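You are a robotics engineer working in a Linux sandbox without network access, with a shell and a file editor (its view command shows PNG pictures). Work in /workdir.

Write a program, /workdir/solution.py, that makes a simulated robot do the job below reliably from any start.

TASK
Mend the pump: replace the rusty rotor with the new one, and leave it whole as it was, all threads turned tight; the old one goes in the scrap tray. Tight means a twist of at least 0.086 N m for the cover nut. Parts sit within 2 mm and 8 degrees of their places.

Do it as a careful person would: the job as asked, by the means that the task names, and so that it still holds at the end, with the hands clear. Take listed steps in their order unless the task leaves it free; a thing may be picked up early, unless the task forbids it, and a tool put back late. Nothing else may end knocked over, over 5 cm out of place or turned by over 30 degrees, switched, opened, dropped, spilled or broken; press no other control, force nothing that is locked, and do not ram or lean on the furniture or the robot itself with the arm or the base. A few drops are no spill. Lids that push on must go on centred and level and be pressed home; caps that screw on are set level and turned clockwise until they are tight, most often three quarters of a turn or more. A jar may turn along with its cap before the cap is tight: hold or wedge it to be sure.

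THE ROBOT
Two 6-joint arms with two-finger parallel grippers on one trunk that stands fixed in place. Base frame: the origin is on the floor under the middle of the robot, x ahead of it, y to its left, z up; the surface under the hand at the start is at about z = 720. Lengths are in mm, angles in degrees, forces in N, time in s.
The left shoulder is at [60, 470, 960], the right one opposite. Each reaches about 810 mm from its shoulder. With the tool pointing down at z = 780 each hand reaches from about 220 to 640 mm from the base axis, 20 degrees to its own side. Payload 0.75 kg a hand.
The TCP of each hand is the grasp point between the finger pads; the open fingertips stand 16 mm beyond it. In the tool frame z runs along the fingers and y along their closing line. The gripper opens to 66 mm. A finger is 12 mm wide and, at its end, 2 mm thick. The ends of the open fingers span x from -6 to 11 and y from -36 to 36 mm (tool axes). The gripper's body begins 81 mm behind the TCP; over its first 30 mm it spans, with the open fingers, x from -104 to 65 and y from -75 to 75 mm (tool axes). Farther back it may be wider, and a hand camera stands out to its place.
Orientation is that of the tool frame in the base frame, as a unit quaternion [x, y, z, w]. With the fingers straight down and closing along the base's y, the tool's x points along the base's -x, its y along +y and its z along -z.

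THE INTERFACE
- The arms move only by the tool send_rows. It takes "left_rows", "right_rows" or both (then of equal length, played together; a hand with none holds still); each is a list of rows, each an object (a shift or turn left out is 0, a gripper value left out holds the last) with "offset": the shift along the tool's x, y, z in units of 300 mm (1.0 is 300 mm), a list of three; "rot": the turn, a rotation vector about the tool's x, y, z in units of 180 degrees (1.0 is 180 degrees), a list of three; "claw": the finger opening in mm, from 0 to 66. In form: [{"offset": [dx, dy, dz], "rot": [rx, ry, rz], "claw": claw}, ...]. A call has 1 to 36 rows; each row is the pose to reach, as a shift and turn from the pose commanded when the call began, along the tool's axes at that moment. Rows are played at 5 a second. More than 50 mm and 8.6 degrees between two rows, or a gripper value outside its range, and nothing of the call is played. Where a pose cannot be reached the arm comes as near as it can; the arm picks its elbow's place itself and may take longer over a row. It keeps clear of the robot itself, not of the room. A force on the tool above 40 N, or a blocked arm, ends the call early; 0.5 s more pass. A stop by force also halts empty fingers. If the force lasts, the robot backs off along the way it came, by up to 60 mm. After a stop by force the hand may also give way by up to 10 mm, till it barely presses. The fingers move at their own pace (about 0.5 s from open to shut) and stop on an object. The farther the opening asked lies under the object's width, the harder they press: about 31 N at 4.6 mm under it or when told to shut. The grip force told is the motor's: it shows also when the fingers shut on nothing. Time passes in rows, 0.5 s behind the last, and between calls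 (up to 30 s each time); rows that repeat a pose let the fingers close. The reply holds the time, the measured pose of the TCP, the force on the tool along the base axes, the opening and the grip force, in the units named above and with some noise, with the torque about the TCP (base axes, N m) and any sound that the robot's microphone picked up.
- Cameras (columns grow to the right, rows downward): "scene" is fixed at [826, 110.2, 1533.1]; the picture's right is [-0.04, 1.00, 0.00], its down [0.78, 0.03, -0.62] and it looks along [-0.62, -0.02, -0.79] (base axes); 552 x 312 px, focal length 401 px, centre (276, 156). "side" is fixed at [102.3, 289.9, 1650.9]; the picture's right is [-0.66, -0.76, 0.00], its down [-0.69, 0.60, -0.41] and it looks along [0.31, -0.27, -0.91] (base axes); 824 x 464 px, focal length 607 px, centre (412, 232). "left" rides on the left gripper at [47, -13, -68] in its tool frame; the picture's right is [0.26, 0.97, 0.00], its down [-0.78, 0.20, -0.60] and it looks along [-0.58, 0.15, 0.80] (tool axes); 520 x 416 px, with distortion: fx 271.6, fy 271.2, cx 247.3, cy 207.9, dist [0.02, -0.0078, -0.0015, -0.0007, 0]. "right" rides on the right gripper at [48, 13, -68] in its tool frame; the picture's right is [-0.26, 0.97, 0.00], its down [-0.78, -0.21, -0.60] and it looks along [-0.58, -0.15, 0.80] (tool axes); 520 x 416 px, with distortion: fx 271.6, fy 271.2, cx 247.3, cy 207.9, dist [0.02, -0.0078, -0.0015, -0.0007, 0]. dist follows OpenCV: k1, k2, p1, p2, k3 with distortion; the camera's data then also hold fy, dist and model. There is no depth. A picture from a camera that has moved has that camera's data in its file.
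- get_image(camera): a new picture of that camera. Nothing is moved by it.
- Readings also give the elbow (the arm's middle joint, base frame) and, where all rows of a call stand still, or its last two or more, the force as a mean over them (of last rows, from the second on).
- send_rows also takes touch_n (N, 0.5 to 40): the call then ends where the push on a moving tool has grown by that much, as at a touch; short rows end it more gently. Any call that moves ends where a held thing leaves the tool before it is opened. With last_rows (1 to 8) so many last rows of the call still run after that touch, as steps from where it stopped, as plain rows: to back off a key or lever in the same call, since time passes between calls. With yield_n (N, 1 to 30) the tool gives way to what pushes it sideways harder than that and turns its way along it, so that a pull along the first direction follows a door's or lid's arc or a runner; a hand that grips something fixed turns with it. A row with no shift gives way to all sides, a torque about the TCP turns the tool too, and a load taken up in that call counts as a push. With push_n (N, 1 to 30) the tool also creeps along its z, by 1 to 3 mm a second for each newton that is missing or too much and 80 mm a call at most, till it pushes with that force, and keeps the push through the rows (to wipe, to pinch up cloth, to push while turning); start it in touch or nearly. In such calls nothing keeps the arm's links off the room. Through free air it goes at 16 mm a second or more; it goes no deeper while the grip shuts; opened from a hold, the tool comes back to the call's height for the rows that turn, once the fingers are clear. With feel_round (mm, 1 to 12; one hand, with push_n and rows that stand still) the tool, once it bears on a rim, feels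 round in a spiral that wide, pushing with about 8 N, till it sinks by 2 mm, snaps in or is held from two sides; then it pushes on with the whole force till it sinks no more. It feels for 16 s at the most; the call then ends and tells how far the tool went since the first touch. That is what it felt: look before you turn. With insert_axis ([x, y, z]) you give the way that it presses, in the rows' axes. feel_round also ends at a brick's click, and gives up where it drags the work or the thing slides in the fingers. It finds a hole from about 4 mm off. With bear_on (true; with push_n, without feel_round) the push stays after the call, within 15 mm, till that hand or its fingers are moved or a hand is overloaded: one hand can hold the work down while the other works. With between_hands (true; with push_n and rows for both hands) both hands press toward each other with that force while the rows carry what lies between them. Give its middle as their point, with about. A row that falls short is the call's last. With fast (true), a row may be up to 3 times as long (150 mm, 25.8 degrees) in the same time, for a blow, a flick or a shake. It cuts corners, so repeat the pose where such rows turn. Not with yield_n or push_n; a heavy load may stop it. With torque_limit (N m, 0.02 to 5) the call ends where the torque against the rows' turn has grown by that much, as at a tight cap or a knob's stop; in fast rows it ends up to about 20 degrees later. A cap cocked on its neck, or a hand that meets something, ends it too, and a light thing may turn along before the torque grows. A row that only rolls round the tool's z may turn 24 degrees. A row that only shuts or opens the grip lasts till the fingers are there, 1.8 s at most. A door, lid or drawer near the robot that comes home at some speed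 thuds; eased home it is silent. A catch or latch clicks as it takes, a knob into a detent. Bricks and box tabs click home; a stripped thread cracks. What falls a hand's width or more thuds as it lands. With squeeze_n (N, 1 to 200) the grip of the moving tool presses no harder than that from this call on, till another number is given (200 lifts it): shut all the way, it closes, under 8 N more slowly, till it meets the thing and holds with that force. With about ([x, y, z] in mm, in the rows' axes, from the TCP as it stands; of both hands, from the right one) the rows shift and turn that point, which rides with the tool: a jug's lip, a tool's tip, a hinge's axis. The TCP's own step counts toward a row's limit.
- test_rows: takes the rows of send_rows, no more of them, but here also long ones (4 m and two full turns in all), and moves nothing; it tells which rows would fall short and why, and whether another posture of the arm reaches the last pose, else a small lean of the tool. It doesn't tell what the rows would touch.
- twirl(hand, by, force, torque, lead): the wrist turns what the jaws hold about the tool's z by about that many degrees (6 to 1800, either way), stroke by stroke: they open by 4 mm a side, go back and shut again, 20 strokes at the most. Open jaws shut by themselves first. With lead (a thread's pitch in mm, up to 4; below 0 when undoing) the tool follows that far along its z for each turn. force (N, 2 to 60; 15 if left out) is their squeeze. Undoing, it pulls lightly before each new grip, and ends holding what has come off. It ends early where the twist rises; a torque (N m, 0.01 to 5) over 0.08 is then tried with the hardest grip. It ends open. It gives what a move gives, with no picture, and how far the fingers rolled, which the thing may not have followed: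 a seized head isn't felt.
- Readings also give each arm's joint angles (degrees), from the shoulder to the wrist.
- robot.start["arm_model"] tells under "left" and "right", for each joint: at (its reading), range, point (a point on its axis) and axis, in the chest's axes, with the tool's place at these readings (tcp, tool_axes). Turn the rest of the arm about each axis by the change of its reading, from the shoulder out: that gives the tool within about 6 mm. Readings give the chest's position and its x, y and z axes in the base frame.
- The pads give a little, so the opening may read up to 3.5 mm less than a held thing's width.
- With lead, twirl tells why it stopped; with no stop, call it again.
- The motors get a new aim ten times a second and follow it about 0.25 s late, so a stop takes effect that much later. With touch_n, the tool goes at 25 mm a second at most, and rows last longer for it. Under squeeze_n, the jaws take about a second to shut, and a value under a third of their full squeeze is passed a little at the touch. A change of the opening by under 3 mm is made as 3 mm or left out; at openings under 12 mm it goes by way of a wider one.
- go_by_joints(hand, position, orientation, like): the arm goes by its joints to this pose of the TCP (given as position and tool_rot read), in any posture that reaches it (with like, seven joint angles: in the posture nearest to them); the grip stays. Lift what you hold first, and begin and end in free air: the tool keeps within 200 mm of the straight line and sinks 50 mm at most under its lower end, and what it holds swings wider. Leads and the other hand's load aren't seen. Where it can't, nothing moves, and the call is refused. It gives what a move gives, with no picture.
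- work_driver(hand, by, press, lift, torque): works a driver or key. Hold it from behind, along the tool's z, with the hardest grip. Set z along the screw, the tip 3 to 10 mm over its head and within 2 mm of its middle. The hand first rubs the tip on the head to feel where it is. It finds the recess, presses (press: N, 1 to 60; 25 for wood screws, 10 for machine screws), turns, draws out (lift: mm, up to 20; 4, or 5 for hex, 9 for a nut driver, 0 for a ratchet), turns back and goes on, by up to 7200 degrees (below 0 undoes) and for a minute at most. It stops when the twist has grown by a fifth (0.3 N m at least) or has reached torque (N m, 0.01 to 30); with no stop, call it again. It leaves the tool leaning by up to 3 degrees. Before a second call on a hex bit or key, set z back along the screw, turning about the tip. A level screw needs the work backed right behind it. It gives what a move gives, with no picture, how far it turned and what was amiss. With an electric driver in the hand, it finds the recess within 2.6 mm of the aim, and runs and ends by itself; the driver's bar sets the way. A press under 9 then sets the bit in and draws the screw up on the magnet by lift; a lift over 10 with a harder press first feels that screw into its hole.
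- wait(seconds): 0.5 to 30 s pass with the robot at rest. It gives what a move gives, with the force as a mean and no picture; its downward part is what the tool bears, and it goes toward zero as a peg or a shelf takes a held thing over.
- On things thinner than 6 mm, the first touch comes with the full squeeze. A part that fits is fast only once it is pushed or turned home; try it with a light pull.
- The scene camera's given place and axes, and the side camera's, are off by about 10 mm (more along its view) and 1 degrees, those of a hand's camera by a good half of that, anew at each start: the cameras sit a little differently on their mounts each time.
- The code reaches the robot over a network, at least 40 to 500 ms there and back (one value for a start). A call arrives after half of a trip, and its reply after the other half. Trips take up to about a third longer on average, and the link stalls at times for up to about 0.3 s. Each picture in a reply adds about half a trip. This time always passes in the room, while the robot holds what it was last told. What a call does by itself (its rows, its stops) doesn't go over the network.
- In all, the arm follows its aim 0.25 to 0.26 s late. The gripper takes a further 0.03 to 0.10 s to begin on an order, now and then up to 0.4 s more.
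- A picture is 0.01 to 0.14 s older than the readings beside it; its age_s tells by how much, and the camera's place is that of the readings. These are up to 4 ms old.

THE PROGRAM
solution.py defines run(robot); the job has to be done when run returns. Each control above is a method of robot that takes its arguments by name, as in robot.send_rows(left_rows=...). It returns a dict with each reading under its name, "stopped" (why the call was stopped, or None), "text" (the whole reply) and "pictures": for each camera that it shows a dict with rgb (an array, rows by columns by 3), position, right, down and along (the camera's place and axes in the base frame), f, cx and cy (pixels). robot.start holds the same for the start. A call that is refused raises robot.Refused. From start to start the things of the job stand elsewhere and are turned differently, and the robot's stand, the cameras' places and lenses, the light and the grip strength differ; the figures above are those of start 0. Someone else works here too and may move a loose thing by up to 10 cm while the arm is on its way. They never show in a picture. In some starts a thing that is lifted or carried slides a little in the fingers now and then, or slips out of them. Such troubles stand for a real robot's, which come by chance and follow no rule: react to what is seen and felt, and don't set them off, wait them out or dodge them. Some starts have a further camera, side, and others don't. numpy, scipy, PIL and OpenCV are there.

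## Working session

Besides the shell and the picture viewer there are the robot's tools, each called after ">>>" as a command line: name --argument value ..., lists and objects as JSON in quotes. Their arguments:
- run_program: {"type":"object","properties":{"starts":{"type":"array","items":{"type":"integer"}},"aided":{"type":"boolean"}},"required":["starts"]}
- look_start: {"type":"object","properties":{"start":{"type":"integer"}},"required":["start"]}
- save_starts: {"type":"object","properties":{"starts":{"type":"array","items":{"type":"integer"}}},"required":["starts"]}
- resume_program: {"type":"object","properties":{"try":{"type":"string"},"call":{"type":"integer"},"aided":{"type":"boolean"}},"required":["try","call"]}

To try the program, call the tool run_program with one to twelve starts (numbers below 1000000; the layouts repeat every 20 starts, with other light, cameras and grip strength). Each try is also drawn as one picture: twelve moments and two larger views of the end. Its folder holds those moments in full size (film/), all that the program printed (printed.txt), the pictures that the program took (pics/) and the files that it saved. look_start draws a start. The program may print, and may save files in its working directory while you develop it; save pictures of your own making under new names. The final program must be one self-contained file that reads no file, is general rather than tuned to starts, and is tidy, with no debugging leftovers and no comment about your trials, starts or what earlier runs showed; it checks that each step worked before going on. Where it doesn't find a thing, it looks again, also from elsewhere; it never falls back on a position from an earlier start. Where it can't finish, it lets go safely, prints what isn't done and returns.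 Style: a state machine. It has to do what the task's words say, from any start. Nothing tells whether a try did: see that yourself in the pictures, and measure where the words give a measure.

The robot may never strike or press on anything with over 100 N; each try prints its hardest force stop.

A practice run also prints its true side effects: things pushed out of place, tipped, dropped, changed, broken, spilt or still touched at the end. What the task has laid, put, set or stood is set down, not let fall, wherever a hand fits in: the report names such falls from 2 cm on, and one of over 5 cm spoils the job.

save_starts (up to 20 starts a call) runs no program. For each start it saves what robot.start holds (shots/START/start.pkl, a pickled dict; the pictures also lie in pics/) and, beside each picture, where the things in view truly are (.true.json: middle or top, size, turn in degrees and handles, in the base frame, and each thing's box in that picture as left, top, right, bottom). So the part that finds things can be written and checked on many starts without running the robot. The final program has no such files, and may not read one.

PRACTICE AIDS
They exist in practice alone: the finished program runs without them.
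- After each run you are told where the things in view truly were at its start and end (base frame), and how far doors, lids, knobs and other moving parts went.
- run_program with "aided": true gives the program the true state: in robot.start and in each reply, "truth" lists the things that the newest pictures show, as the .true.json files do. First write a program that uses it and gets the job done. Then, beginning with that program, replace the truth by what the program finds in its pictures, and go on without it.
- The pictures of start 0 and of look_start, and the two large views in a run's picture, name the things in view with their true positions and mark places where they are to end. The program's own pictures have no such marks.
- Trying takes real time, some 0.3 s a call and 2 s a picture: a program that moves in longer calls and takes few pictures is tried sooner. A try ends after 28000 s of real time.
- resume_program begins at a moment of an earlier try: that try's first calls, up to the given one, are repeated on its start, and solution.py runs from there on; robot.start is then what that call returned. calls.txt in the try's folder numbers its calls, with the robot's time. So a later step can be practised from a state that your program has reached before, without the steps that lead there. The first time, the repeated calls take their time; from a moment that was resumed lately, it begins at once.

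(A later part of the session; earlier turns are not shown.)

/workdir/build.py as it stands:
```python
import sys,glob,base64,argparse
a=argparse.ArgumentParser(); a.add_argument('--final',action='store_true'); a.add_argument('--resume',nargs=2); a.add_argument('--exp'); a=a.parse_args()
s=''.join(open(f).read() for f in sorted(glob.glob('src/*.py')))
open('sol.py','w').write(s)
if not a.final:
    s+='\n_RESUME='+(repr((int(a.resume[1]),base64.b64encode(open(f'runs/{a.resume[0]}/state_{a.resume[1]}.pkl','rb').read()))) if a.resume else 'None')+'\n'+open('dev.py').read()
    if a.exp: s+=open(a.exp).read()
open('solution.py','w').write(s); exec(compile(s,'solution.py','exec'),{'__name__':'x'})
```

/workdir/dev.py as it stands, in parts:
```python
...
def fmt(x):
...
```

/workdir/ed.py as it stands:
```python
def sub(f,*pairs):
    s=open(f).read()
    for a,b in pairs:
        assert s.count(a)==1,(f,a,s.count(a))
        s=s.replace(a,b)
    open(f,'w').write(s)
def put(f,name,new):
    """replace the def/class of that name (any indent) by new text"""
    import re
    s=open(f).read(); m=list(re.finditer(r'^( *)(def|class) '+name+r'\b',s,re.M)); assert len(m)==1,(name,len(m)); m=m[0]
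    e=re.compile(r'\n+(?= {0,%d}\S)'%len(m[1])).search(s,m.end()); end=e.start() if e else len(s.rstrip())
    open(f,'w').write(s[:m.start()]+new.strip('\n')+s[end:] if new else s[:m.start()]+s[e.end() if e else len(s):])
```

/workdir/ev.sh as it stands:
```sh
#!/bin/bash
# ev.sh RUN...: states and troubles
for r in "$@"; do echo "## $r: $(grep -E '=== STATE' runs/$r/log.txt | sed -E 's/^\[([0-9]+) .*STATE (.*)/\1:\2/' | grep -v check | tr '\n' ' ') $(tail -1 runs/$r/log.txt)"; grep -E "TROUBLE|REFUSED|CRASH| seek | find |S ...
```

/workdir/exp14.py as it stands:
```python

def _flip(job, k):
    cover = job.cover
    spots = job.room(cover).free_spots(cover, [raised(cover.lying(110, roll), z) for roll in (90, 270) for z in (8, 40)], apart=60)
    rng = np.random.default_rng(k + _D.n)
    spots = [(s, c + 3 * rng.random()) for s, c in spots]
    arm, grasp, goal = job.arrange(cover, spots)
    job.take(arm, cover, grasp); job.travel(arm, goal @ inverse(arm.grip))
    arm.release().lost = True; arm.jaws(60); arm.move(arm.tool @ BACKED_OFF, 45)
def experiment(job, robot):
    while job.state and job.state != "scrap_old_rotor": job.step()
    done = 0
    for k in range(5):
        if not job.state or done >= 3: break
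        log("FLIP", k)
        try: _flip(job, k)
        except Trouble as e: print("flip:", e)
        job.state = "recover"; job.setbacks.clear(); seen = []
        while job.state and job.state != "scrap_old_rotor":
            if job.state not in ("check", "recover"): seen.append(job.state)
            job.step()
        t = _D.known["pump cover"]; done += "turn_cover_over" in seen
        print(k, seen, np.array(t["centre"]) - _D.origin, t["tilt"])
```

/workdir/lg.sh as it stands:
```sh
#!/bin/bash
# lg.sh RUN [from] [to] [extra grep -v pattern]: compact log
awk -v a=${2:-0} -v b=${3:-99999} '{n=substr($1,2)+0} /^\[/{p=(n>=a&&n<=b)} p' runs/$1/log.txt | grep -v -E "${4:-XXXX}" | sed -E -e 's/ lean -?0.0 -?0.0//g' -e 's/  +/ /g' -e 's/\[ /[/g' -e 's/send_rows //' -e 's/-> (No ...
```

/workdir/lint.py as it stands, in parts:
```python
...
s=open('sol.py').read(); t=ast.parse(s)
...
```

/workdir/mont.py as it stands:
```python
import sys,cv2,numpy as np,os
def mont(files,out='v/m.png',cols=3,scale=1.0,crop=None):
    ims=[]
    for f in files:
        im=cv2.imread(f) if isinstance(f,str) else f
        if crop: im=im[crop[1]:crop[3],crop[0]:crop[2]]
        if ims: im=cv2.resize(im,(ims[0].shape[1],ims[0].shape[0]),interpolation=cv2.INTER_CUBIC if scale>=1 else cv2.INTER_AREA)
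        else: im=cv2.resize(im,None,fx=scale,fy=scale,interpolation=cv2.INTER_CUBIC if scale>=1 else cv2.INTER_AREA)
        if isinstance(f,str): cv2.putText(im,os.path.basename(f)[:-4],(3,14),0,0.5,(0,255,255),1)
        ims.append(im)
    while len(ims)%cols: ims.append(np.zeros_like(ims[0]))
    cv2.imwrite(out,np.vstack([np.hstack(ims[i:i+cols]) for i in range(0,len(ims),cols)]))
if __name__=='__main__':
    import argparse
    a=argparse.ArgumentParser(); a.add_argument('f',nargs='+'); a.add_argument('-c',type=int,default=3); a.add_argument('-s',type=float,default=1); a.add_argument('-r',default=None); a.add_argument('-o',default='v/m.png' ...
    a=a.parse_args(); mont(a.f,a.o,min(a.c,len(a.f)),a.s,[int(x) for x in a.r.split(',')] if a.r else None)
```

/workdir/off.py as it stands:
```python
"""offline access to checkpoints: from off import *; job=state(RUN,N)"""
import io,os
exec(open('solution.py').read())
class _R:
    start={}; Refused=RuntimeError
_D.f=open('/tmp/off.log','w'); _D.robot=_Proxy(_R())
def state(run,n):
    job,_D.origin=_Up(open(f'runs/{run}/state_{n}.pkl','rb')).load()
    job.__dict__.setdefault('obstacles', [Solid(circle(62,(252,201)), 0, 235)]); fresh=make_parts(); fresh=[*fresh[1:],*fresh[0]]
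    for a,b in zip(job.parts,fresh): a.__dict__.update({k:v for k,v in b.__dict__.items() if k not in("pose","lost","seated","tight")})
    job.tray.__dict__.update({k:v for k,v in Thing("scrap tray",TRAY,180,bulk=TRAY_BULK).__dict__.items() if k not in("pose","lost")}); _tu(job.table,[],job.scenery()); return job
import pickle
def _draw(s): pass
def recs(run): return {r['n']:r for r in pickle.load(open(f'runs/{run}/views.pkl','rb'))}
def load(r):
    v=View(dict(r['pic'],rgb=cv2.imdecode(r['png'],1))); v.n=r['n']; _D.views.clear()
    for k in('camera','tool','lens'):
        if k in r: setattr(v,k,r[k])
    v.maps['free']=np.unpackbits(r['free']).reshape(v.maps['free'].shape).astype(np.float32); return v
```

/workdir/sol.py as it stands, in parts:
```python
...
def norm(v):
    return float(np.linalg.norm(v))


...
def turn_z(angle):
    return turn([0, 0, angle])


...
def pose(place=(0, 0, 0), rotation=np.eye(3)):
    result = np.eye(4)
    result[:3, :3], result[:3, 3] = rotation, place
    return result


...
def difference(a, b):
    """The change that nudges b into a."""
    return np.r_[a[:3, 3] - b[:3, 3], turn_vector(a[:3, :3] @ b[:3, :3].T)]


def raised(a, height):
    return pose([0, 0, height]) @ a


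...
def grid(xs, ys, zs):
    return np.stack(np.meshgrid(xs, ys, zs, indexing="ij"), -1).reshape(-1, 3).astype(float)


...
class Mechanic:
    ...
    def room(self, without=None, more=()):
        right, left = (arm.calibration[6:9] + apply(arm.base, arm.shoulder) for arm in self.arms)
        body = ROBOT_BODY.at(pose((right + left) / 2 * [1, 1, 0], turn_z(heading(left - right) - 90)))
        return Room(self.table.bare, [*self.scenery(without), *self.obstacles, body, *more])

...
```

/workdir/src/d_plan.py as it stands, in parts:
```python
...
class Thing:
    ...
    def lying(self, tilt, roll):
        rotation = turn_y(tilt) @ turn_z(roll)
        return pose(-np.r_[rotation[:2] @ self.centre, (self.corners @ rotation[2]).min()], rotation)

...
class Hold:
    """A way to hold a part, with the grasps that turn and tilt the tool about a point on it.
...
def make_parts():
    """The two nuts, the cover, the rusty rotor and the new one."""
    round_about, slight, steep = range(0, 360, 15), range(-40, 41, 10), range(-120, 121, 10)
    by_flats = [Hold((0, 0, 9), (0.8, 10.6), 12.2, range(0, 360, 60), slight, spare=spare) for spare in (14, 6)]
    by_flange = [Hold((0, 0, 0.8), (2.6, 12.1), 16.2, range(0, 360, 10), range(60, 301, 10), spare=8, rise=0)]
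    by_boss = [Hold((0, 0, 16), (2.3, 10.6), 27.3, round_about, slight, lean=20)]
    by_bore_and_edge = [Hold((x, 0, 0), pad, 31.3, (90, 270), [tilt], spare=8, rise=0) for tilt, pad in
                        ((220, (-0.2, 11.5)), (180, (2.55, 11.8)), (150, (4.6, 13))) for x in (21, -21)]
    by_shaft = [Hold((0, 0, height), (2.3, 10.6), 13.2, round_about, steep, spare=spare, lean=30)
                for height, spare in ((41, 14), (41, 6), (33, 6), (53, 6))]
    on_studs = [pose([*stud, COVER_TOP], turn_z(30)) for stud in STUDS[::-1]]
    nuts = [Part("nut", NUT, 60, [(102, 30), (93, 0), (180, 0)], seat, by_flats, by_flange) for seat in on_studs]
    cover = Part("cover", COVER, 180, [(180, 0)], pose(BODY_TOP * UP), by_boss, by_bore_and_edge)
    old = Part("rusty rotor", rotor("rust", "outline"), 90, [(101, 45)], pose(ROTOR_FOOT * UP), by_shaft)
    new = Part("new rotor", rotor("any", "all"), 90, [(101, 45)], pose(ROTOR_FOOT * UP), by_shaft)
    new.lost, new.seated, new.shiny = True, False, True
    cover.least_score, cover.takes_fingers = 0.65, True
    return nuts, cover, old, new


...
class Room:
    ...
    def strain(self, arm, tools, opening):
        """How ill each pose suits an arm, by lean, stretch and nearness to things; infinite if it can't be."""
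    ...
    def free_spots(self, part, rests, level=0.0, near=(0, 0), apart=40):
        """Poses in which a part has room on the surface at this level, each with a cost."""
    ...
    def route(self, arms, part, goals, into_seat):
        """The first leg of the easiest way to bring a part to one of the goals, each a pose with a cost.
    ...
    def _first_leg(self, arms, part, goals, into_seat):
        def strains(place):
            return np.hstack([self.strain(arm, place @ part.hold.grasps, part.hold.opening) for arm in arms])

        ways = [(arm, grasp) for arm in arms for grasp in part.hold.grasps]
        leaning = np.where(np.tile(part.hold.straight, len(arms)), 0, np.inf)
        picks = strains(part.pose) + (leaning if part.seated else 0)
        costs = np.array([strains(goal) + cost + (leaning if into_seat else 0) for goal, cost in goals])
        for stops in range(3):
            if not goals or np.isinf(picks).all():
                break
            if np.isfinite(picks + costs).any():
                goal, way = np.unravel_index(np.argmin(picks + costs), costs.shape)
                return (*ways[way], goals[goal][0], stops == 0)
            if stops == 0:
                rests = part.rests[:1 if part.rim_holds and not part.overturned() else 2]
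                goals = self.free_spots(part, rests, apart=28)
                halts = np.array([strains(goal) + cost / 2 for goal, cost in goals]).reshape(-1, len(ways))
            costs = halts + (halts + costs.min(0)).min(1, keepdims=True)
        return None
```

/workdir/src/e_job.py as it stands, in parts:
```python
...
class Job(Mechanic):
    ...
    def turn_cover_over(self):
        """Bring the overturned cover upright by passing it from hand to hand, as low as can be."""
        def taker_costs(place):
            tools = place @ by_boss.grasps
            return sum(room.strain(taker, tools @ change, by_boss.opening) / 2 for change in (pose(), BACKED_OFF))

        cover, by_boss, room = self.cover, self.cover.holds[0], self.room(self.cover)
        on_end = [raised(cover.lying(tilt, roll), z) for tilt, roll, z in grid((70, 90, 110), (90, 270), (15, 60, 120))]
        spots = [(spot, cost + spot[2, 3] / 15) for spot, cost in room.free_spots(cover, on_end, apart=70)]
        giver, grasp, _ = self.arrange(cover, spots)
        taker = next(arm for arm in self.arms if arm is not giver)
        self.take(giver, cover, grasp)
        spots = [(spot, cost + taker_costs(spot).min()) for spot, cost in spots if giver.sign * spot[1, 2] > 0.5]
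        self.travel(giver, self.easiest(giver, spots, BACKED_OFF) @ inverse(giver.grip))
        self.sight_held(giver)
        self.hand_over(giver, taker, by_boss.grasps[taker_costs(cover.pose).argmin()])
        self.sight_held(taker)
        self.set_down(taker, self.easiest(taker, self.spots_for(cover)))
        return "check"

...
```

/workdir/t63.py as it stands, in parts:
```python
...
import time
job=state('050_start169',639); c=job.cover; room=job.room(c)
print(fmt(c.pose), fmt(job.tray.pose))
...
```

View /workdir/v/m.png

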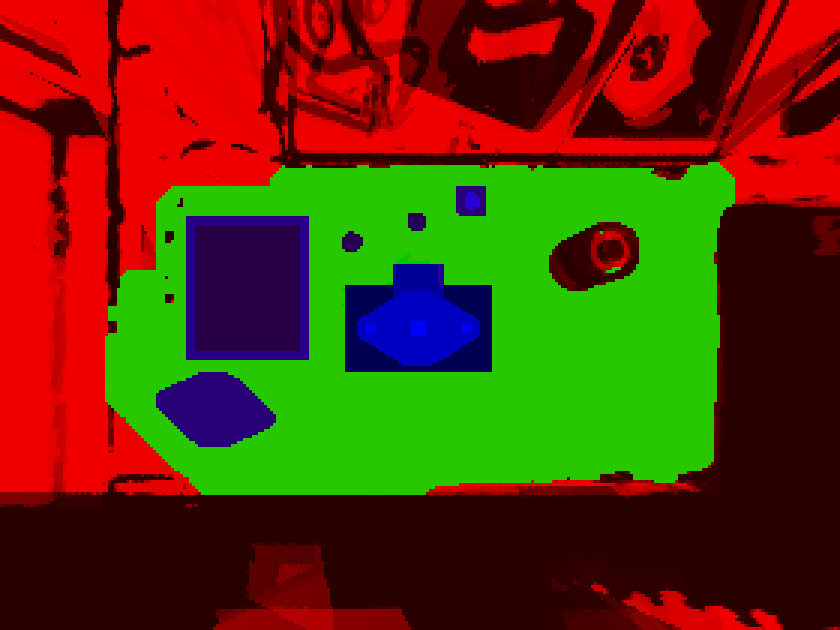

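```bash
cd /workdir && cp -r src /tmp/src_before && python - <<'E'
from ed import *
sub('src/d_plan.py',
('''    by_bore_and_edge = [Hold((x, 0, 0), pad, 31.3, (90, 270), [tilt], spare=8, rise=0) for tilt, pad in
                        ((220, (-0.2, 11.5)), (180, (2.55, 11.8)), (150, (4.6, 13))) for x in (21, -21)]
''','''    by_bore_and_edge = [Hold(21 * turn_z(way)[:, 0], pad, 31.3, (way + 90, way + 270), [tilt], spare=8, rise=0)
                        for tilt, pad in ((220, (-0.2, 11.5)), (180, (2.55, 11.8)), (150, (4.6, 13)))
                        for way in (0, 180, 28, 152, 208, 332)]
'''),
('''        costs = np.array([strains(goal) + cost + (leaning if into_seat else 0) for goal, cost in goals])
        for stops in range(3):
            if not goals or np.isinf(picks).all():
                break
''','''        if np.isinf(picks).all():
            return None
        costs = np.array([strains(goal) + cost + (leaning if into_seat else 0) for goal, cost in goals])
        for stops in range(3):
            if not goals:
                break
'''))
E
python build.py && python lint.py; cat > t64.py <<'E'
from off import *
import time
job=state('050_start169',639); c=job.cover; room=job.room(c)
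on_end = [raised(c.lying(tilt, roll), z) for tilt, roll, z in grid((70, 90, 110), (90, 270), (15, 60, 120))]
spots = [(spot, cost + spot[2, 3] / 15) for spot, cost in room.free_spots(c, on_end, apart=70)]
print(len(spots))
for hold in c.rim_holds[:6]+c.rim_holds[12:]:
    cs=np.array([np.hstack([room.strain(a, s@hold.grasps, hold.opening) for a in job.arms]) for s,_ in spots])
    print(cs.min(0), np.isfinite(cs).sum(0))
t=time.time(); r=room.route(job.arms,c,spots,False); print(fmt(list(r)),c.rim_holds.index(c.hold),time.time()-t)
rng=np.random.default_rng(0); fs=room.free_spots(c,[pose(rotation=turn_z(y))@c.rests[1] for y in (0,15,30)],apart=25)
res=[]
for P,_ in fs:
    f=[np.isfinite(min(room.strain(a, P@h.grasps, h.opening).min() for a in job.arms)) for h in c.rim_holds]
    res.append(f)
res=np.array(res).reshape(-1,3,6)
print(len(res),'straight 220',res[:,0,:2].any(1).mean(),'straight any',res[:,:,:2].any((1,2)).mean(),'all 220',res[:,0].any(1).mean(),'all',res.any((1,2)).mean())
E
python t64.py
```

```text
unknown attrs ['start', 'send_rows', 'Refused', 'go_by_joints', 'get_image']
unused defs []
unused attrs []
long []
1410
[3.52 3.5  3.69 3.56] [269 283 195 199]
[3.52 3.5  3.69 3.56] [269 283 195 199]
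[4.34 4.24 4.47 4.32] [163 201 117 137]
[4.29 4.32 4.32 4.26] [184 154 144 128]
[4.34 4.24 4.47 4.32] [163 201 117 137]
[4.29 4.32 4.32 4.26] [184 154 144 128]
[4.54 4.52 4.41 4.4 ] [187 187 146 153]
[4.54 4.52 4.41 4.4 ] [187 187 146 153]
[5.03 4.99 4.88 4.88] [186 140 143 122]
[5.01 5.   5.02 4.89] [146 186 107 137]
[5.03 4.99 4.88 4.88] [186 140 143 122]
[5.01 5.   5.02 4.89] [146 186 107 137]
[left <19.7 7.6 -13.6 yaw -62 lean -13.6 26.2> <-40.0 -142.0 73.2 yaw -45 lean 41.6 41.6 v> True] 14 0.7612757682800293
324 straight 220 0.5 straight any 0.8333333333333334 all 220 0.9197530864197531 all 0.9753086419753086
```

```bash
cd /workdir && cat exp13.py; python build.py --resume 050_start169 639 --exp exp13.py && ls -la solution.py
```

```text
def experiment(job, robot):
    if job.state == "turn_over": job.state = "turn_cover_over"
    while job.state and job.state not in ("scrap_old_rotor", "put_cover_on"): job.step()
-rw-r--r-- 1 agent agent 3362956 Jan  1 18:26 solution.py
```

>>> resume_program --try "050_start169" --call 639 --aided true

```text
start 169: the program ran to its end; ended at 1427 s after 89 calls; force stops 0; side effects: none; picture: runs/051_start169/film.png
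truly, at the start (base frame, mm): rotor middle [448.0, -33.0, 751.0], turned 47.0 degrees; pump cover middle [320.0, 20.0, 786.0], turned -90.0 degrees; cover nut middle [320.0, 68.0, 788.0], turned -90.0 degrees; cover nut middle [320.0, -28.0, 788.0], turned -90.0 degrees; rusty rotor middle [320.0, 20.0, 781.0], turned -90.0 degrees; scrap top [360.0, 190.0, 724.0], turned -90.0 degrees; rotor rest middle [390.0, -150.0, 731.0], turned -90.0 degrees; leaflet middle [584.0, -62.0, 853.0], turned -90.0 degrees; scrap tray middle [360.0, 190.0, 735.0], turned -90.0 degrees; kitchen roll middle [570.0, 220.0, 835.0], turned 90.0 degrees; folded blue shorts middle [279.0, -462.0, 744.0], turned -89.0 degrees; folded blue shorts middle [283.0, -458.0, 728.0], turned -91.0 degrees
truly, at the end (base frame, mm): outer rotor ring middle [320.0, 23.0, 767.0], turned -90.0 degrees; rotor middle [448.0, -33.0, 751.0], turned 47.0 degrees; pump cover middle [451.0, -159.0, 732.0], turned -73.0 degrees; cover nut middle [406.0, 86.0, 725.0], turned 60.0 degrees; cover nut middle [427.0, 21.0, 725.0], turned 150.0 degrees; rusty rotor middle [320.0, 20.0, 781.0], turned -90.0 degrees; scrap top [361.0, 190.0, 724.0], turned -90.0 degrees; rotor rest middle [388.0, -149.0, 731.0], turned -94.0 degrees; leaflet middle [584.0, -62.0, 853.0], turned -90.0 degrees; scrap tray middle [361.0, 190.0, 735.0], turned -90.0 degrees; kitchen roll middle [570.0, 220.0, 835.0], turned 90.0 degrees; folded blue shorts middle [283.0, -458.0, 728.0], turned -91.0 degrees; folded blue shorts middle [279.0, -462.0, 744.0], turned -89.0 degrees
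Setback in turn_cover_over: the cover slipped out of the fingers
```

```bash
cd /workdir && W=190 ./lg.sh 051_start169 639 760 '  fit|correct|sight cover|posefit|  \. |merit|props|is_gone|sight_' | grep -E "STATE|TRUTH|grip|take|route|hand_over|set_down|TROUBLE|easiest" | sed -E 's/\[\[.*\]\]//' | cut -c1-190 | head -50
```

```text
[639 0s] === STATE recover
[641 1170s] === STATE check
[643 1173s] TRUTH outer rotor ring [0. 3. 47.] y-90.0 t0; rotor [128. -53. 31.] y47.0 t0; pump cover [-81. 204. 12.] y80.0 t180; cover nut [86. 66. 5.] y60.0 t0; cover nut [107. 1. 5.] y150.
[649 1179s] === STATE push_clear
[657 1204s] === STATE check
[659 1206s] TRUTH outer rotor ring [0. 3. 47.] y-90.0 t0; pump cover [-85. 146. 12.] y89.0 t180
[669 1236s] TRUTH outer rotor ring [0. 3. 47.] y-90.0 t0
[673 1240s] === STATE turn_cover_over
[673 1240s] route Room [right left] cover [[<-32.3 -150.0 70.5 yaw 90 lean 70.0 0.0> 7.16] [<-86.3 102.0 70.5 yaw 90 lean 70.0 0.0> 7.63] [<-86.3 3.0 70.5 yaw 90 lean 70.0 0.0> 7.67] [<-86.3
[685 1275s] grip left cover <21.9 3.5 -8.9 yaw 118 lean -17.6 34.6> -> None
[687 1278s] TRUTH pump cover [-86. 146. 25.] y89.0 t175
[687 1278s] take left cover <21.9 3.5 -8.9 yaw 118 lean -17.6 34.6> -> None
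[687 1278s] easiest left [[<-40.0 -142.0 70.5 yaw -45 lean -41.6 -41.6> 18.18] [<-22.0 -214.0 70.5 yaw -45 lean -41.6 -41.6> 13.71] [<-76.0 119.0 70.5 yaw -45 lean -41.6 -41.6> inf] [<-85.0 
[690 1291s] move left <96.5 -53.5 164.9 yaw -160 lean 18.1 48.6 v> 12 None TROUBLE the cover slipped out of the fingers
[690 1291s] travel left <96.5 -53.5 73.1 yaw -160 lean 18.1 48.6 v> TROUBLE the cover slipped out of the fingers
[690 1291s] turn_cover_over TROUBLE the cover slipped out of the fingers
[690 1291s] === STATE recover
[692 1293s] === STATE check
[695 1297s] TRUTH outer rotor ring [0. 3. 47.] y-90.0 t0; pump cover [131. -179. 12.] y-73.0 t0
[707 1339s] TRUTH outer rotor ring [0. 3. 47.] y-90.0 t0
```

```bash
cd /workdir && W=190 ./lg.sh 051_start169 683 691 '  fit|correct|sight cover|merit|props|is_gone|sight_' | cut -c1-170 | head -40; python show.py 051_start169 687 >/dev/null
```

```text
[683 1273s] . left [259.6, 163.4, 753.7] F [3.2, -2.1, -3.4] T [-0.07, 0.12, -0.06] w 38.90 0.10
[684 1274s] . left [259.1, 163.5, 753.7] F [1.8, -2.0, -2.1] T [0.05, -0.03, 0.11] w 38.90 0.00
[684 1274s] settle left <-64.1 143.1 32.7 yaw 61 lean 17.9 34.3 v> 0.80 1.40 at <-63.6 143.2 32.1 yaw 61 lean 17.9 34.3 v> press -2.27
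[685 1275s] . left [259.3, 163.2, 755.3] F [0.6, -1.2, 0.1] T [0.11, 0.05, 0.06] w 29.40 28.80
[685 1275s] grip left cover <21.9 3.5 -8.9 yaw 118 lean -17.6 34.6> -> None
[686 1278s] . left [258.3, 164.2, 770.4] F [3.5, -2.5, -5.3] T [0.08, -0.17, 0.07] w 28.70 28.60
[686 1278s] move left <-63.4 142.9 53.6 yaw 61 lean 17.9 34.4 v> 3 at <-64.3 144.0 48.7 yaw 61 lean 18.3 34.2 v> press -2.81
[687 1278s] TRUTH pump cover [-86. 146. 25.] y89.0 t175
[687 1278s] posefit [view687] 84 0.76 <-87.1 146.2 35.8 yaw 177 lean -2.1 -0.3 v> cover [-0.79 -0.03 3.5 0.13 -1.31 3.07]
[687 1278s] sight cover [view687] [0.70 0.30 2.50 0.50 4 1.50] [12 8 5 3 2 2] array(3, 3) [<-86.3 147.6 39.0 yaw 179 lean 0.4 -0.2 v> <-86.3 147.6 39.0 yaw -173 lean 0.4 
[687 1278s] take left cover <21.9 3.5 -8.9 yaw 118 lean -17.6 34.6> -> None
[687 1278s] easiest left [[<-40.0 -142.0 70.5 yaw -45 lean -41.6 -41.6> 18.18] [<-22.0 -214.0 70.5 yaw -45 lean -41.6 -41.6> 13.71] [<-76.0 119.0 70.5 yaw -45 lean -41.6 
[688 1283s] . left [257.2, 165.4, 882.4] F [-0.5, 1.1, -6.5] T [-0.05, -0.15, 0.08] w 28.70 28.00
[688 1283s] move left <-64.3 144.0 164.9 yaw 61 lean 18.3 34.2 v> 12 None at <-65.0 145.6 160.7 yaw 62 lean 18.5 33.9 v> press -2.38
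[689 1285s] . left [257.3, 164.8, 884.4] F [-1.0, -0.8, -4.6] T [0.02, -0.1, 0.12] w 28.70 28.50
[689 1285s] roll left -152.56 at <-64.9 145.0 162.6 yaw -84 lean 18.6 33.9 v> press -2.21
[690 1291s] . left [417.9, -31.8, 881.3] F [-0.1, -0.5, 0.3] T [0.02, -0.05, 0.03] w 18.80 0.10
[690 1291s] SAYS heard: thud | stopped in row 23 (left hand): the held thing left the tool; the commanded pose is now the measured one
[690 1291s] move left <96.5 -53.5 164.9 yaw -160 lean 18.1 48.6 v> 12 None TROUBLE the cover slipped out of the fingers
[690 1291s] travel left <96.5 -53.5 73.1 yaw -160 lean 18.1 48.6 v> TROUBLE the cover slipped out of the fingers
[690 1291s] turn_cover_over TROUBLE the cover slipped out of the fingers
[690 1291s] === STATE recover
[691 1292s] . left [417.9, -31.8, 881.3] F [-0.7, 0.5, 0.4] T [0.04, -0.1, 0.13] w 25.70 0.00
```

View /workdir/v/m.png

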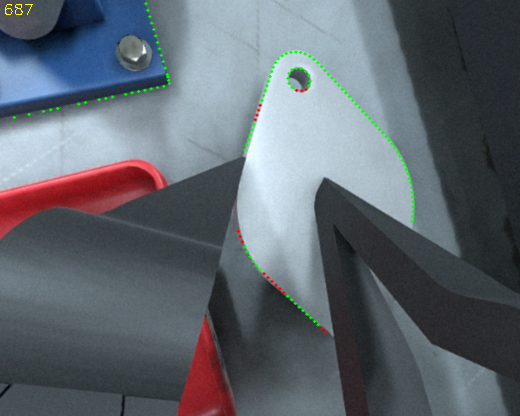

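```bash
cd /workdir && python - <<'E'
from ed import *
sub('src/e_job.py',
('''        spots = [(spot, cost + spot[2, 3] / 15) for spot, cost in room.free_spots(cover, on_end, apart=70)]
''','''        spots = [(spot, cost + spot[2, 3] / 15 + norm(difference(spot, cover.pose)[:2]) / 70)
                 for spot, cost in room.free_spots(cover, on_end, apart=70)]
'''),
('passing it from hand to hand, as low as can be.','passing it from hand to hand, as low and as near as can be.'))
E
python build.py --exp exp14.py && python lint.py
```

```text
unknown attrs ['start', 'send_rows', 'Refused', 'go_by_joints', 'get_image']
unused defs []
unused attrs []
long []
```

>>> run_program --starts '[174,175,176,177,178,179]' --aided true

```text
start 174: the program ran to its end; ended at 985 s after 486 calls; force stops 0; side effects: none; picture: runs/052_start174/film.png
truly, at the start (base frame, mm): rotor middle [384.0, -250.0, 751.0], turned -54.0 degrees; pump cover middle [370.0, -30.0, 786.0], turned -90.0 degrees; cover nut middle [370.0, 18.0, 788.0], turned -90.0 degrees; cover nut middle [370.0, -78.0, 788.0], turned -90.0 degrees; rusty rotor middle [370.0, -30.0, 781.0], turned -90.0 degrees; scrap top [410.0, 140.0, 724.0], turned -90.0 degrees; rotor rest middle [440.0, -200.0, 731.0], turned -90.0 degrees; scrap tray middle [410.0, 140.0, 735.0], turned -90.0 degrees; leaflet middle [634.0, -112.0, 853.0], turned -90.0 degrees; kitchen roll middle [620.0, 170.0, 835.0], turned 90.0 degrees; folded blue shorts middle [329.0, -512.0, 744.0], turned -89.0 degrees; folded blue shorts middle [333.0, -508.0, 728.0], turned -91.0 degrees
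truly, at the end (base frame, mm): outer rotor ring middle [370.0, -27.0, 767.0], turned -90.0 degrees; rotor middle [384.0, -250.0, 751.0], turned -54.0 degrees; pump cover middle [199.0, 49.0, 732.0], turned 129.0 degrees; cover nut middle [287.0, 108.0, 725.0], turned -30.0 degrees; cover nut middle [458.0, -117.0, 725.0], turned 14.0 degrees; rusty rotor middle [370.0, -30.0, 781.0], turned -90.0 degrees; scrap top [410.0, 140.0, 724.0], turned -90.0 degrees; scrap tray middle [410.0, 140.0, 735.0], turned -90.0 degrees; folded blue shorts middle [329.0, -512.0, 744.0], turned -89.0 degrees; folded blue shorts middle [333.0, -508.0, 728.0], turned -91.0 degrees; rotor rest middle [440.0, -200.0, 731.0], turned -90.0 degrees; kitchen roll middle [620.0, 170.0, 835.0], turned 90.0 degrees; leaflet middle [634.0, -112.0, 853.0], turned -90.0 degrees
flip: the cover slipped out of the fingers
0 [] [ -88. -131.   12.] 0
flip: the fingers missed the cover
1 [] [ -88. -131.   12.] 0
flip: the fingers missed the cover
2 [] [ -88. -131.   12.] 0
3 [] [-162.   81.   12.] 0
flip: the cover slipped out of the fingers
4 [] [-171.   79.   12.] 0

start 175: the program ran to its end; ended at 1673 s after 586 calls; force stops 0; side effects: op cover on the floor; picture: runs/052_start175/film.png
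truly, at the start (base frame, mm): rotor middle [427.0, -189.0, 751.0], turned 12.0 degrees; pump cover middle [420.0, -30.0, 786.0], turned -90.0 degrees; cover nut middle [420.0, 18.0, 788.0], turned -90.0 degrees; cover nut middle [420.0, -78.0, 788.0], turned -90.0 degrees; rusty rotor middle [420.0, -30.0, 781.0], turned -90.0 degrees; scrap top [460.0, 140.0, 724.0], turned -90.0 degrees; rotor rest middle [490.0, -200.0, 731.0], turned -90.0 degrees; scrap tray middle [460.0, 140.0, 735.0], turned -90.0 degrees; leaflet middle [684.0, -112.0, 853.0], turned -90.0 degrees; kitchen roll middle [670.0, 170.0, 835.0], turned 90.0 degrees; folded blue shorts middle [379.0, -512.0, 744.0], turned -89.0 degrees; folded blue shorts middle [383.0, -508.0, 728.0], turned -91.0 degrees
truly, at the end (base frame, mm): outer rotor ring middle [420.0, -27.0, 767.0], turned -91.0 degrees; rotor middle [427.0, -189.0, 751.0], turned 12.0 degrees; pump cover middle [-37.0, 389.0, 12.0], turned 123.0 degrees; cover nut middle [336.0, 79.0, 725.0], turned -29.0 degrees; cover nut middle [327.0, -134.0, 725.0], turned 59.0 degrees; rusty rotor middle [420.0, -30.0, 781.0], turned -90.0 degrees; scrap top [460.0, 140.0, 724.0], turned -90.0 degrees; scrap tray middle [460.0, 140.0, 735.0], turned -90.0 degrees; rotor rest middle [490.0, -200.0, 731.0], turned -90.0 degrees; leaflet middle [684.0, -112.0, 853.0], turned -90.0 degrees; kitchen roll middle [670.0, 170.0, 835.0], turned 90.0 degrees
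Setback in turn_cover_over: no hand can move the cover from where it is
Setback in push_clear: no hand can move the cover from where it is
0 ['turn_cover_over', 'push_clear'] [-457.  419. -708.] 0
flip: the cover is no longer where it was
1 [] [-457.  419. -708.] 0
flip: the cover is no longer where it was
2 [] [-457.  419. -708.] 0
flip: no hand can move the cover from where it is
Setback in push_clear: no hand can move the cover from where it is
3 ['push_clear'] [-457.  419. -708.] 0
flip: no hand can move the cover from where it is
Setback in push_clear: no hand can move the cover from where it is
4 ['push_clear'] [-457.  419. -708.] 0

start 176: the program ran to its end; ended at 1537 s after 644 calls; force stops 0; side effects: none; picture: runs/052_start176/film.png
truly, at the start (base frame, mm): rotor middle [436.0, -173.0, 751.0], turned -74.0 degrees; pump cover middle [320.0, 20.0, 786.0], turned -90.0 degrees; cover nut middle [320.0, 68.0, 788.0], turned -90.0 degrees; cover nut middle [320.0, -28.0, 788.0], turned -90.0 degrees; rusty rotor middle [320.0, 20.0, 781.0], turned -90.0 degrees; scrap top [360.0, 190.0, 724.0], turned -90.0 degrees; rotor rest middle [394.0, -173.0, 731.0], turned -56.0 degrees; leaflet middle [584.0, -62.0, 853.0], turned -90.0 degrees; kitchen roll middle [570.0, 220.0, 835.0], turned 90.0 degrees; scrap tray middle [360.0, 190.0, 735.0], turned -90.0 degrees; folded blue shorts middle [279.0, -462.0, 744.0], turned -89.0 degrees; folded blue shorts middle [283.0, -458.0, 728.0], turned -91.0 degrees
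truly, at the end (base frame, mm): outer rotor ring middle [320.0, 23.0, 767.0], turned -90.0 degrees; rotor middle [436.0, -173.0, 751.0], turned -74.0 degrees; pump cover middle [223.0, -146.0, 732.0], turned -138.0 degrees; cover nut middle [408.0, 86.0, 725.0], turned 60.0 degrees; cover nut middle [398.0, -85.0, 725.0], turned 15.0 degrees; rusty rotor middle [320.0, 20.0, 781.0], turned -90.0 degrees; scrap top [362.0, 191.0, 724.0], turned -90.0 degrees; rotor rest middle [394.0, -173.0, 731.0], turned -56.0 degrees; folded blue shorts middle [279.0, -462.0, 744.0], turned -89.0 degrees; folded blue shorts middle [283.0, -458.0, 728.0], turned -91.0 degrees; leaflet middle [584.0, -62.0, 853.0], turned -90.0 degrees; scrap tray middle [362.0, 191.0, 735.0], turned -90.0 degrees; kitchen roll middle [570.0, 220.0, 835.0], turned 90.0 degrees
0 ['turn_cover_over'] [-56. 300.  12.] 0
1 ['turn_cover_over'] [ -39. -204.   12.] 0
flip: the cover is no longer where it was
2 [] [ -97. -166.   12.] 0
flip: the cover is no longer where it was
3 [] [ -97. -166.   12.] 0
flip: no hand can move the cover from where it is
4 ['push_clear'] [ -97. -166.   12.] 0

start 177: the program ran to its end; ended at 1893 s after 727 calls; force stops 0; side effects: none; picture: runs/052_start177/film.png
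truly, at the start (base frame, mm): rotor middle [334.0, -123.0, 751.0], turned -34.0 degrees; pump cover middle [370.0, 20.0, 786.0], turned -90.0 degrees; cover nut middle [370.0, 68.0, 788.0], turned -90.0 degrees; cover nut middle [370.0, -28.0, 788.0], turned -90.0 degrees; rusty rotor middle [370.0, 20.0, 781.0], turned -90.0 degrees; scrap top [410.0, 190.0, 724.0], turned -90.0 degrees; scrap tray middle [410.0, 190.0, 735.0], turned -90.0 degrees; kitchen roll middle [620.0, 220.0, 835.0], turned 90.0 degrees; rotor rest middle [440.0, -150.0, 731.0], turned -90.0 degrees; leaflet middle [634.0, -62.0, 853.0], turned -90.0 degrees; folded blue shorts middle [329.0, -462.0, 744.0], turned -89.0 degrees; folded blue shorts middle [333.0, -458.0, 728.0], turned -91.0 degrees
truly, at the end (base frame, mm): outer rotor ring middle [370.0, 23.0, 767.0], turned -90.0 degrees; rotor middle [334.0, -123.0, 751.0], turned -34.0 degrees; pump cover middle [302.0, -291.0, 732.0], turned 153.0 degrees; cover nut middle [278.0, 115.0, 725.0], turned -30.0 degrees; cover nut middle [277.0, -74.0, 725.0], turned -76.0 degrees; rusty rotor middle [370.0, 20.0, 781.0], turned -91.0 degrees; scrap top [413.0, 190.0, 724.0], turned -91.0 degrees; folded blue shorts middle [332.0, -490.0, 744.0], turned -87.0 degrees; folded blue shorts middle [335.0, -476.0, 728.0], turned -90.0 degrees; scrap tray middle [413.0, 190.0, 735.0], turned -91.0 degrees; kitchen roll middle [620.0, 220.0, 835.0], turned 90.0 degrees; rotor rest middle [440.0, -150.0, 731.0], turned -90.0 degrees
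flip: the left hand can't reach that far
0 ['turn_cover_over'] [ -30. -221.   12.] 0
Setback in turn_cover_over: the cover slipped out of the fingers
Setback in turn_cover_over: the cover slipped out of the fingers
Setback in turn_cover_over: the cover slipped out of the fingers
Setback in turn_cover_over: the cover slipped out of the fingers
Setback in turn_cover_over: the cover slipped out of the fingers
Setback in turn_cover_over: the cover slipped out of the fingers
Setback in turn_cover_over: the cover slipped out of the fingers
Setback in turn_cover_over: the cover slipped out of the fingers
Setback in turn_cover_over: the cover slipped out of the fingers
Stopped, as the cover slipped out of the fingers. Not done: scrap old rotor, fit new rotor, put cover on, put nut on
1 ['turn_cover_over', 'turn_cover_over', 'turn_cover_over', 'turn_cover_over', 'turn_cover_over', 'turn_cover_over', 'turn_cover_over', 'turn_cover_over', 'turn_cover_over', 'finish'] [ -69. -306.   12.] 180

start 178: the program ran to its end; ended at 1335 s after 643 calls; force stops 0; side effects: none; picture: runs/052_start178/film.png
truly, at the start (base frame, mm): rotor middle [363.0, -145.0, 751.0], turned 38.0 degrees; pump cover middle [370.0, -30.0, 786.0], turned -90.0 degrees; cover nut middle [370.0, 18.0, 788.0], turned -90.0 degrees; cover nut middle [370.0, -78.0, 788.0], turned -90.0 degrees; rusty rotor middle [370.0, -30.0, 781.0], turned -90.0 degrees; scrap top [410.0, 140.0, 724.0], turned -90.0 degrees; rotor rest middle [440.0, -200.0, 731.0], turned -90.0 degrees; scrap tray middle [410.0, 140.0, 735.0], turned -90.0 degrees; leaflet middle [634.0, -112.0, 853.0], turned -90.0 degrees; kitchen roll middle [620.0, 170.0, 835.0], turned 90.0 degrees
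truly, at the end (base frame, mm): outer rotor ring middle [370.0, -27.0, 767.0], turned -90.0 degrees; rotor middle [363.0, -145.0, 751.0], turned 38.0 degrees; pump cover middle [269.0, 180.0, 732.0], turned 135.0 degrees; cover nut middle [277.0, 62.0, 725.0], turned 60.0 degrees; cover nut middle [456.0, -116.0, 725.0], turned 14.0 degrees; rusty rotor middle [370.0, -30.0, 781.0], turned -91.0 degrees; scrap top [410.0, 140.0, 724.0], turned -90.0 degrees; scrap tray middle [410.0, 140.0, 735.0], turned -90.0 degrees; rotor rest middle [440.0, -200.0, 731.0], turned -90.0 degrees; leaflet middle [634.0, -112.0, 853.0], turned -90.0 degrees; folded blue shorts middle [329.0, -512.0, 744.0], turned -89.0 degrees; folded blue shorts middle [333.0, -508.0, 728.0], turned -91.0 degrees; kitchen roll middle [620.0, 170.0, 835.0], turned 90.0 degrees
0 ['turn_cover_over'] [-102.  210.   12.] 0
Setback in turn_cover_over: the right hand was stopped on its way
Setback in check: the cover slipped out of the fingers
1 ['turn_cover_over', 'clear_away'] [ -93. -166.   12.] 0
2 ['turn_cover_over'] [-101.  210.   12.] 0

start 179: the program ran to its end; ended at 1703 s after 747 calls; force stops 1, the hardest at 40 N; side effects: none; picture: runs/052_start179/film.png
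truly, at the start (base frame, mm): rotor middle [417.0, -161.0, 751.0], turned -148.0 degrees; pump cover middle [420.0, 70.0, 786.0], turned -90.0 degrees; cover nut middle [420.0, 118.0, 788.0], turned -90.0 degrees; cover nut middle [420.0, 22.0, 788.0], turned -90.0 degrees; rusty rotor middle [420.0, 70.0, 781.0], turned -90.0 degrees; scrap top [460.0, 240.0, 724.0], turned -90.0 degrees; scrap tray middle [460.0, 240.0, 735.0], turned -90.0 degrees; kitchen roll middle [670.0, 270.0, 835.0], turned 90.0 degrees; rotor rest middle [490.0, -100.0, 731.0], turned -90.0 degrees; folded blue shorts middle [379.0, -412.0, 744.0], turned -89.0 degrees; folded blue shorts middle [383.0, -408.0, 728.0], turned -91.0 degrees; leaflet middle [684.0, -12.0, 853.0], turned -90.0 degrees
truly, at the end (base frame, mm): outer rotor ring middle [420.0, 73.0, 767.0], turned -90.0 degrees; rotor middle [417.0, -161.0, 751.0], turned -148.0 degrees; pump cover middle [301.0, 82.0, 732.0], turned -88.0 degrees; cover nut middle [336.0, 179.0, 725.0], turned 60.0 degrees; cover nut middle [326.0, -35.0, 725.0], turned -29.0 degrees; rusty rotor middle [420.0, 70.0, 781.0], turned -90.0 degrees; scrap top [462.0, 242.0, 724.0], turned -90.0 degrees; rotor rest middle [490.0, -100.0, 731.0], turned -90.0 degrees; scrap tray middle [462.0, 242.0, 735.0], turned -90.0 degrees; leaflet middle [684.0, -12.0, 853.0], turned -90.0 degrees; kitchen roll middle [670.0, 270.0, 835.0], turned 90.0 degrees; folded blue shorts middle [383.0, -408.0, 728.0], turned -91.0 degrees; folded blue shorts middle [379.0, -412.0, 744.0], turned -89.0 degrees
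0 ['turn_cover_over'] [-135. -200.   12.] 0
1 ['turn_cover_over'] [-120.    1.   12.] 0
flip: the cover is no longer where it was
2 [] [-154.  -83.   12.] 0
Setback in turn_cover_over: the right hand was stopped on its way
3 ['turn_cover_over', 'clear_away', 'turn_cover_over'] [-119.   12.   12.] 0
```

```bash
cd /workdir; for s in 174 176 177 179; do W=170 ./ev.sh 052_start$s | grep -v -E "seek Job" | sed -E 's/\[\[.*//' | cut -c1-420; done
```

```text
## 052_start174: 0:survey 57:take_nut_off 165:take_nut_off 276:take_cover_off 328:recover 359:recover 390:recover 428:recover 466:recover  [486 985s] END real 2261.53 cpu 374.59
[49 77s] find Job scrap tray  upright=True -> True
[49 77s] find Job new rotor  upright=True -> True
[328 529s] move right <-90.1 -135.4 133.6 yaw 105 lean 8.8 -38.2 v> 12 None TROUBLE the cover slipped out of the fingers
[339 543s] find Job cover  -> True
[347 572s] find Job cover  25 -> True
[359 613s] grip Job right cover <2.2 -8.3 24.7 yaw -75 lean 9.6 -38.4 v> TROUBLE the fingers missed the cover
[369 626s] find Job cover  -> True
[377 665s] find Job cover  25 -> True
[390 707s] grip Job right cover <2.2 -8.3 24.7 yaw -75 lean 9.6 -38.4 v> TROUBLE the fingers missed the cover
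[400 721s] find Job cover  -> True
[408 759s] find Job cover  25 -> True
[440 834s] find Job cover  -> True
[451 884s] find Job cover  25 -> True
[466 933s] move left <-159.5 80.8 165.7 yaw -174 lean 29.5 2.7 v> 12 None TROUBLE the cover slipped out of the fingers
[478 947s] find Job cover  -> True
[486 985s] find Job cover  25 -> True
## 052_start176: 0:survey 57:take_nut_off 158:take_nut_off 270:take_cover_off 330:recover 389:turn_cover_over 475:recover 495:turn_cover_over 555:recover 577:recover 595:recover 621:push_clear  [644 1536s] END real 4302.29 cpu 1107.21
[49 76s] find Job scrap tray  upright=True -> True
[49 76s] find Job new rotor  upright=True -> True
[343 548s] find Job cover  -> True
[351 578s] find Job cover  25 -> True
[351 578s] find Job nut  -> False
[359 617s] find Job nut  -> False
[367 655s] find Job nut  -> False
[378 703s] find Job nut  -> True
[389 751s] find Job nut  25 -> True
[445 888s] find Job nut  -> True
[456 936s] find Job nut  25 -> True
[487 1004s] find Job cover  -> True
[495 1042s] find Job cover  25 -> True
[555 1183s] reach_for Job right cover <2.2 8.3 24.7 yaw 75 lean 9.6 38.4 v> TROUBLE the cover is no longer where it was
[566 1199s] find Job cover  -> True
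[574 1238s] find Job cover  25 -> True
[577 1273s] reach_for Job right cover <-8.6 0.0 24.7 yaw -180 lean -40.0 0.0 v> TROUBLE the cover is no longer where it was
[587 1286s] find Job cover  -> True
[595 1326s] find Job cover  25 -> True
[595 1326s] route Room [right left] cover 
[605 1368s] find Job cover  -> False
[613 1407s] find Job cover  -> True
[621 1446s] find Job cover  25 -> True
[636 1497s] find Job cover  -> True
[644 1536s] find Job cover  25 -> True
## 052_start177: 0:survey 57:take_nut_off 166:take_nut_off 277:take_cover_off 340:recover 374:turn_cover_over 450:recover 468:turn_cover_over 478:recover 498:turn_cover_over 509:recover 528:turn_cover_over 538:recover 558:turn_cover_over 571:recover 591:turn_cover_over 601:recover 621:turn_cover_over 631:recover 651:turn_cover_over 664:recover 684:turn_cover_over 694:recover 714:turn_cover_over 724:finish  [727 1893s
[49 90s] find Job scrap tray  upright=True -> True
[49 90s] find Job new rotor  upright=True -> True
[340 638s] move left <-13.5 169.2 119.2 yaw -151 lean 68.4 -9.5 v> 45 TROUBLE the left hand can't reach that far
[350 653s] find Job cover  -> True
[358 694s] find Job cover  25 -> False
[366 735s] find Job cover  -> True
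[374 775s] find Job cover  25 -> True
[460 973s] find Job cover  -> True
[468 1015s] find Job cover  25 -> True
[478 1062s] move right <-52.1 -234.5 52.8 yaw -9 lean 39.5 -5.8 v> 3 TROUBLE the cover slipped out of the fingers
[490 1082s] find Job cover  -> True
[498 1123s] find Job cover  25 -> True
[509 1169s] move right <-53.3 -252.1 52.8 yaw -16 lean 38.4 -9.8 v> 3 TROUBLE the cover slipped out of the fingers
[520 1186s] find Job cover  -> True
[528 1228s] find Job cover  25 -> True
[538 1270s] move right <-53.2 -255.0 53.0 yaw -13 lean 38.8 -8.4 v> 3 TROUBLE the cover slipped out of the fingers
[550 1290s] find Job cover  -> True
[558 1331s] find Job cover  25 -> True
[571 1378s] move right <-55.4 -259.6 53.3 yaw -6 lean 40.1 -3.6 v> 3 TROUBLE the cover slipped out of the fingers
[583 1398s] find Job cover  -> True
[591 1439s] find Job cover  25 -> True
[601 1479s] move right <-57.7 -264.7 53.3 yaw -6 lean 39.7 -3.9 v> 3 TROUBLE the cover slipped out of the fingers
[613 1498s] find Job cover  -> True
[621 1539s] find Job cover  25 -> True
[631 1580s] move right <-58.7 -271.3 53.2 yaw -5 lean 39.8 -3.1 v> 3 TROUBLE the cover slipped out of the fingers
[643 1600s] find Job cover  -> True
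[651 1642s] find Job cover  25 -> True
[664 1685s] move right <-60.1 -278.6 53.5 yaw -3 lean 39.9 -2.3 v> 3 TROUBLE the cover slipped out of the fingers
[676 1705s] find Job cover  -> True
[684 1746s] find Job cover  25 -> True
[694 1786s] move right <-60.8 -281.6 53.4 yaw -1 lean 40.0 -0.3 v> 3 TROUBLE the cover slipped out of the fingers
[706 1806s] find Job cover  -> True
[714 1847s] find Job cover  25 -> True
[724 1886s] move right <-60.9 -286.0 53.1 yaw -2 lean 40.0 -1.3 v> 3 TROUBLE the cover slipped out of the fingers
## 052_start179: 0:survey 57:take_nut_off 157:take_nut_off 262:take_cover_off 321:recover 395:turn_cover_over 476:recover 494:turn_cover_over 557:recover 600:recover 618:turn_cover_over 643:recover 661:clear_away 688:turn_cover_over  [747 1702s] END real 4243.53 cpu 928.08
[49 84s] find Job scrap tray  upright=True -> True
[49 84s] find Job new rotor  upright=True -> True
[333 583s] find Job cover  -> True
[341 615s] find Job cover  25 -> True
[341 615s] find Job nut  -> False
[349 654s] find Job nut  -> False
[360 705s] find Job nut  -> False
[371 754s] find Job nut  -> False
[379 794s] find Job nut  -> False
[387 835s] find Job nut  -> True
[395 875s] find Job nut  25 -> False
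[407 921s] SAYS stopped in row 1 (left hand): the force on the tool passed its limit at 40 N (the readings are from after the stop); the commanded pose is now the measure
[486 1068s] find Job cover  -> True
[494 1108s] find Job cover  25 -> True
[557 1254s] reach_for Job left cover <-0.0 -8.6 24.7 yaw -90 lean -0.0 -40.0 v> TROUBLE the cover is no longer where it was
[567 1269s] find Job cover  -> True
[578 1320s] find Job cover  25 -> True
[610 1398s] find Job cover  -> True
[618 1437s] find Job cover  25 -> True
[639 1508s] SAYS right hand out of reach, approached as far as the arm can: row 23 (row 23: joint 4 at its end (1 is at the shoulder); short by 11.0 mm and 5.0 degrees)
[639 1508s] move right <-79.8 -187.6 138.2 yaw -135 lean -33.2 -33.0 v> 20 None TROUBLE the right hand was stopped on its way
[643 1521s] hand_over Job left right <0.0 5.1 27.6 yaw -90 lean 0.0 40.0 v> TROUBLE the right hand was stopped on its way
```

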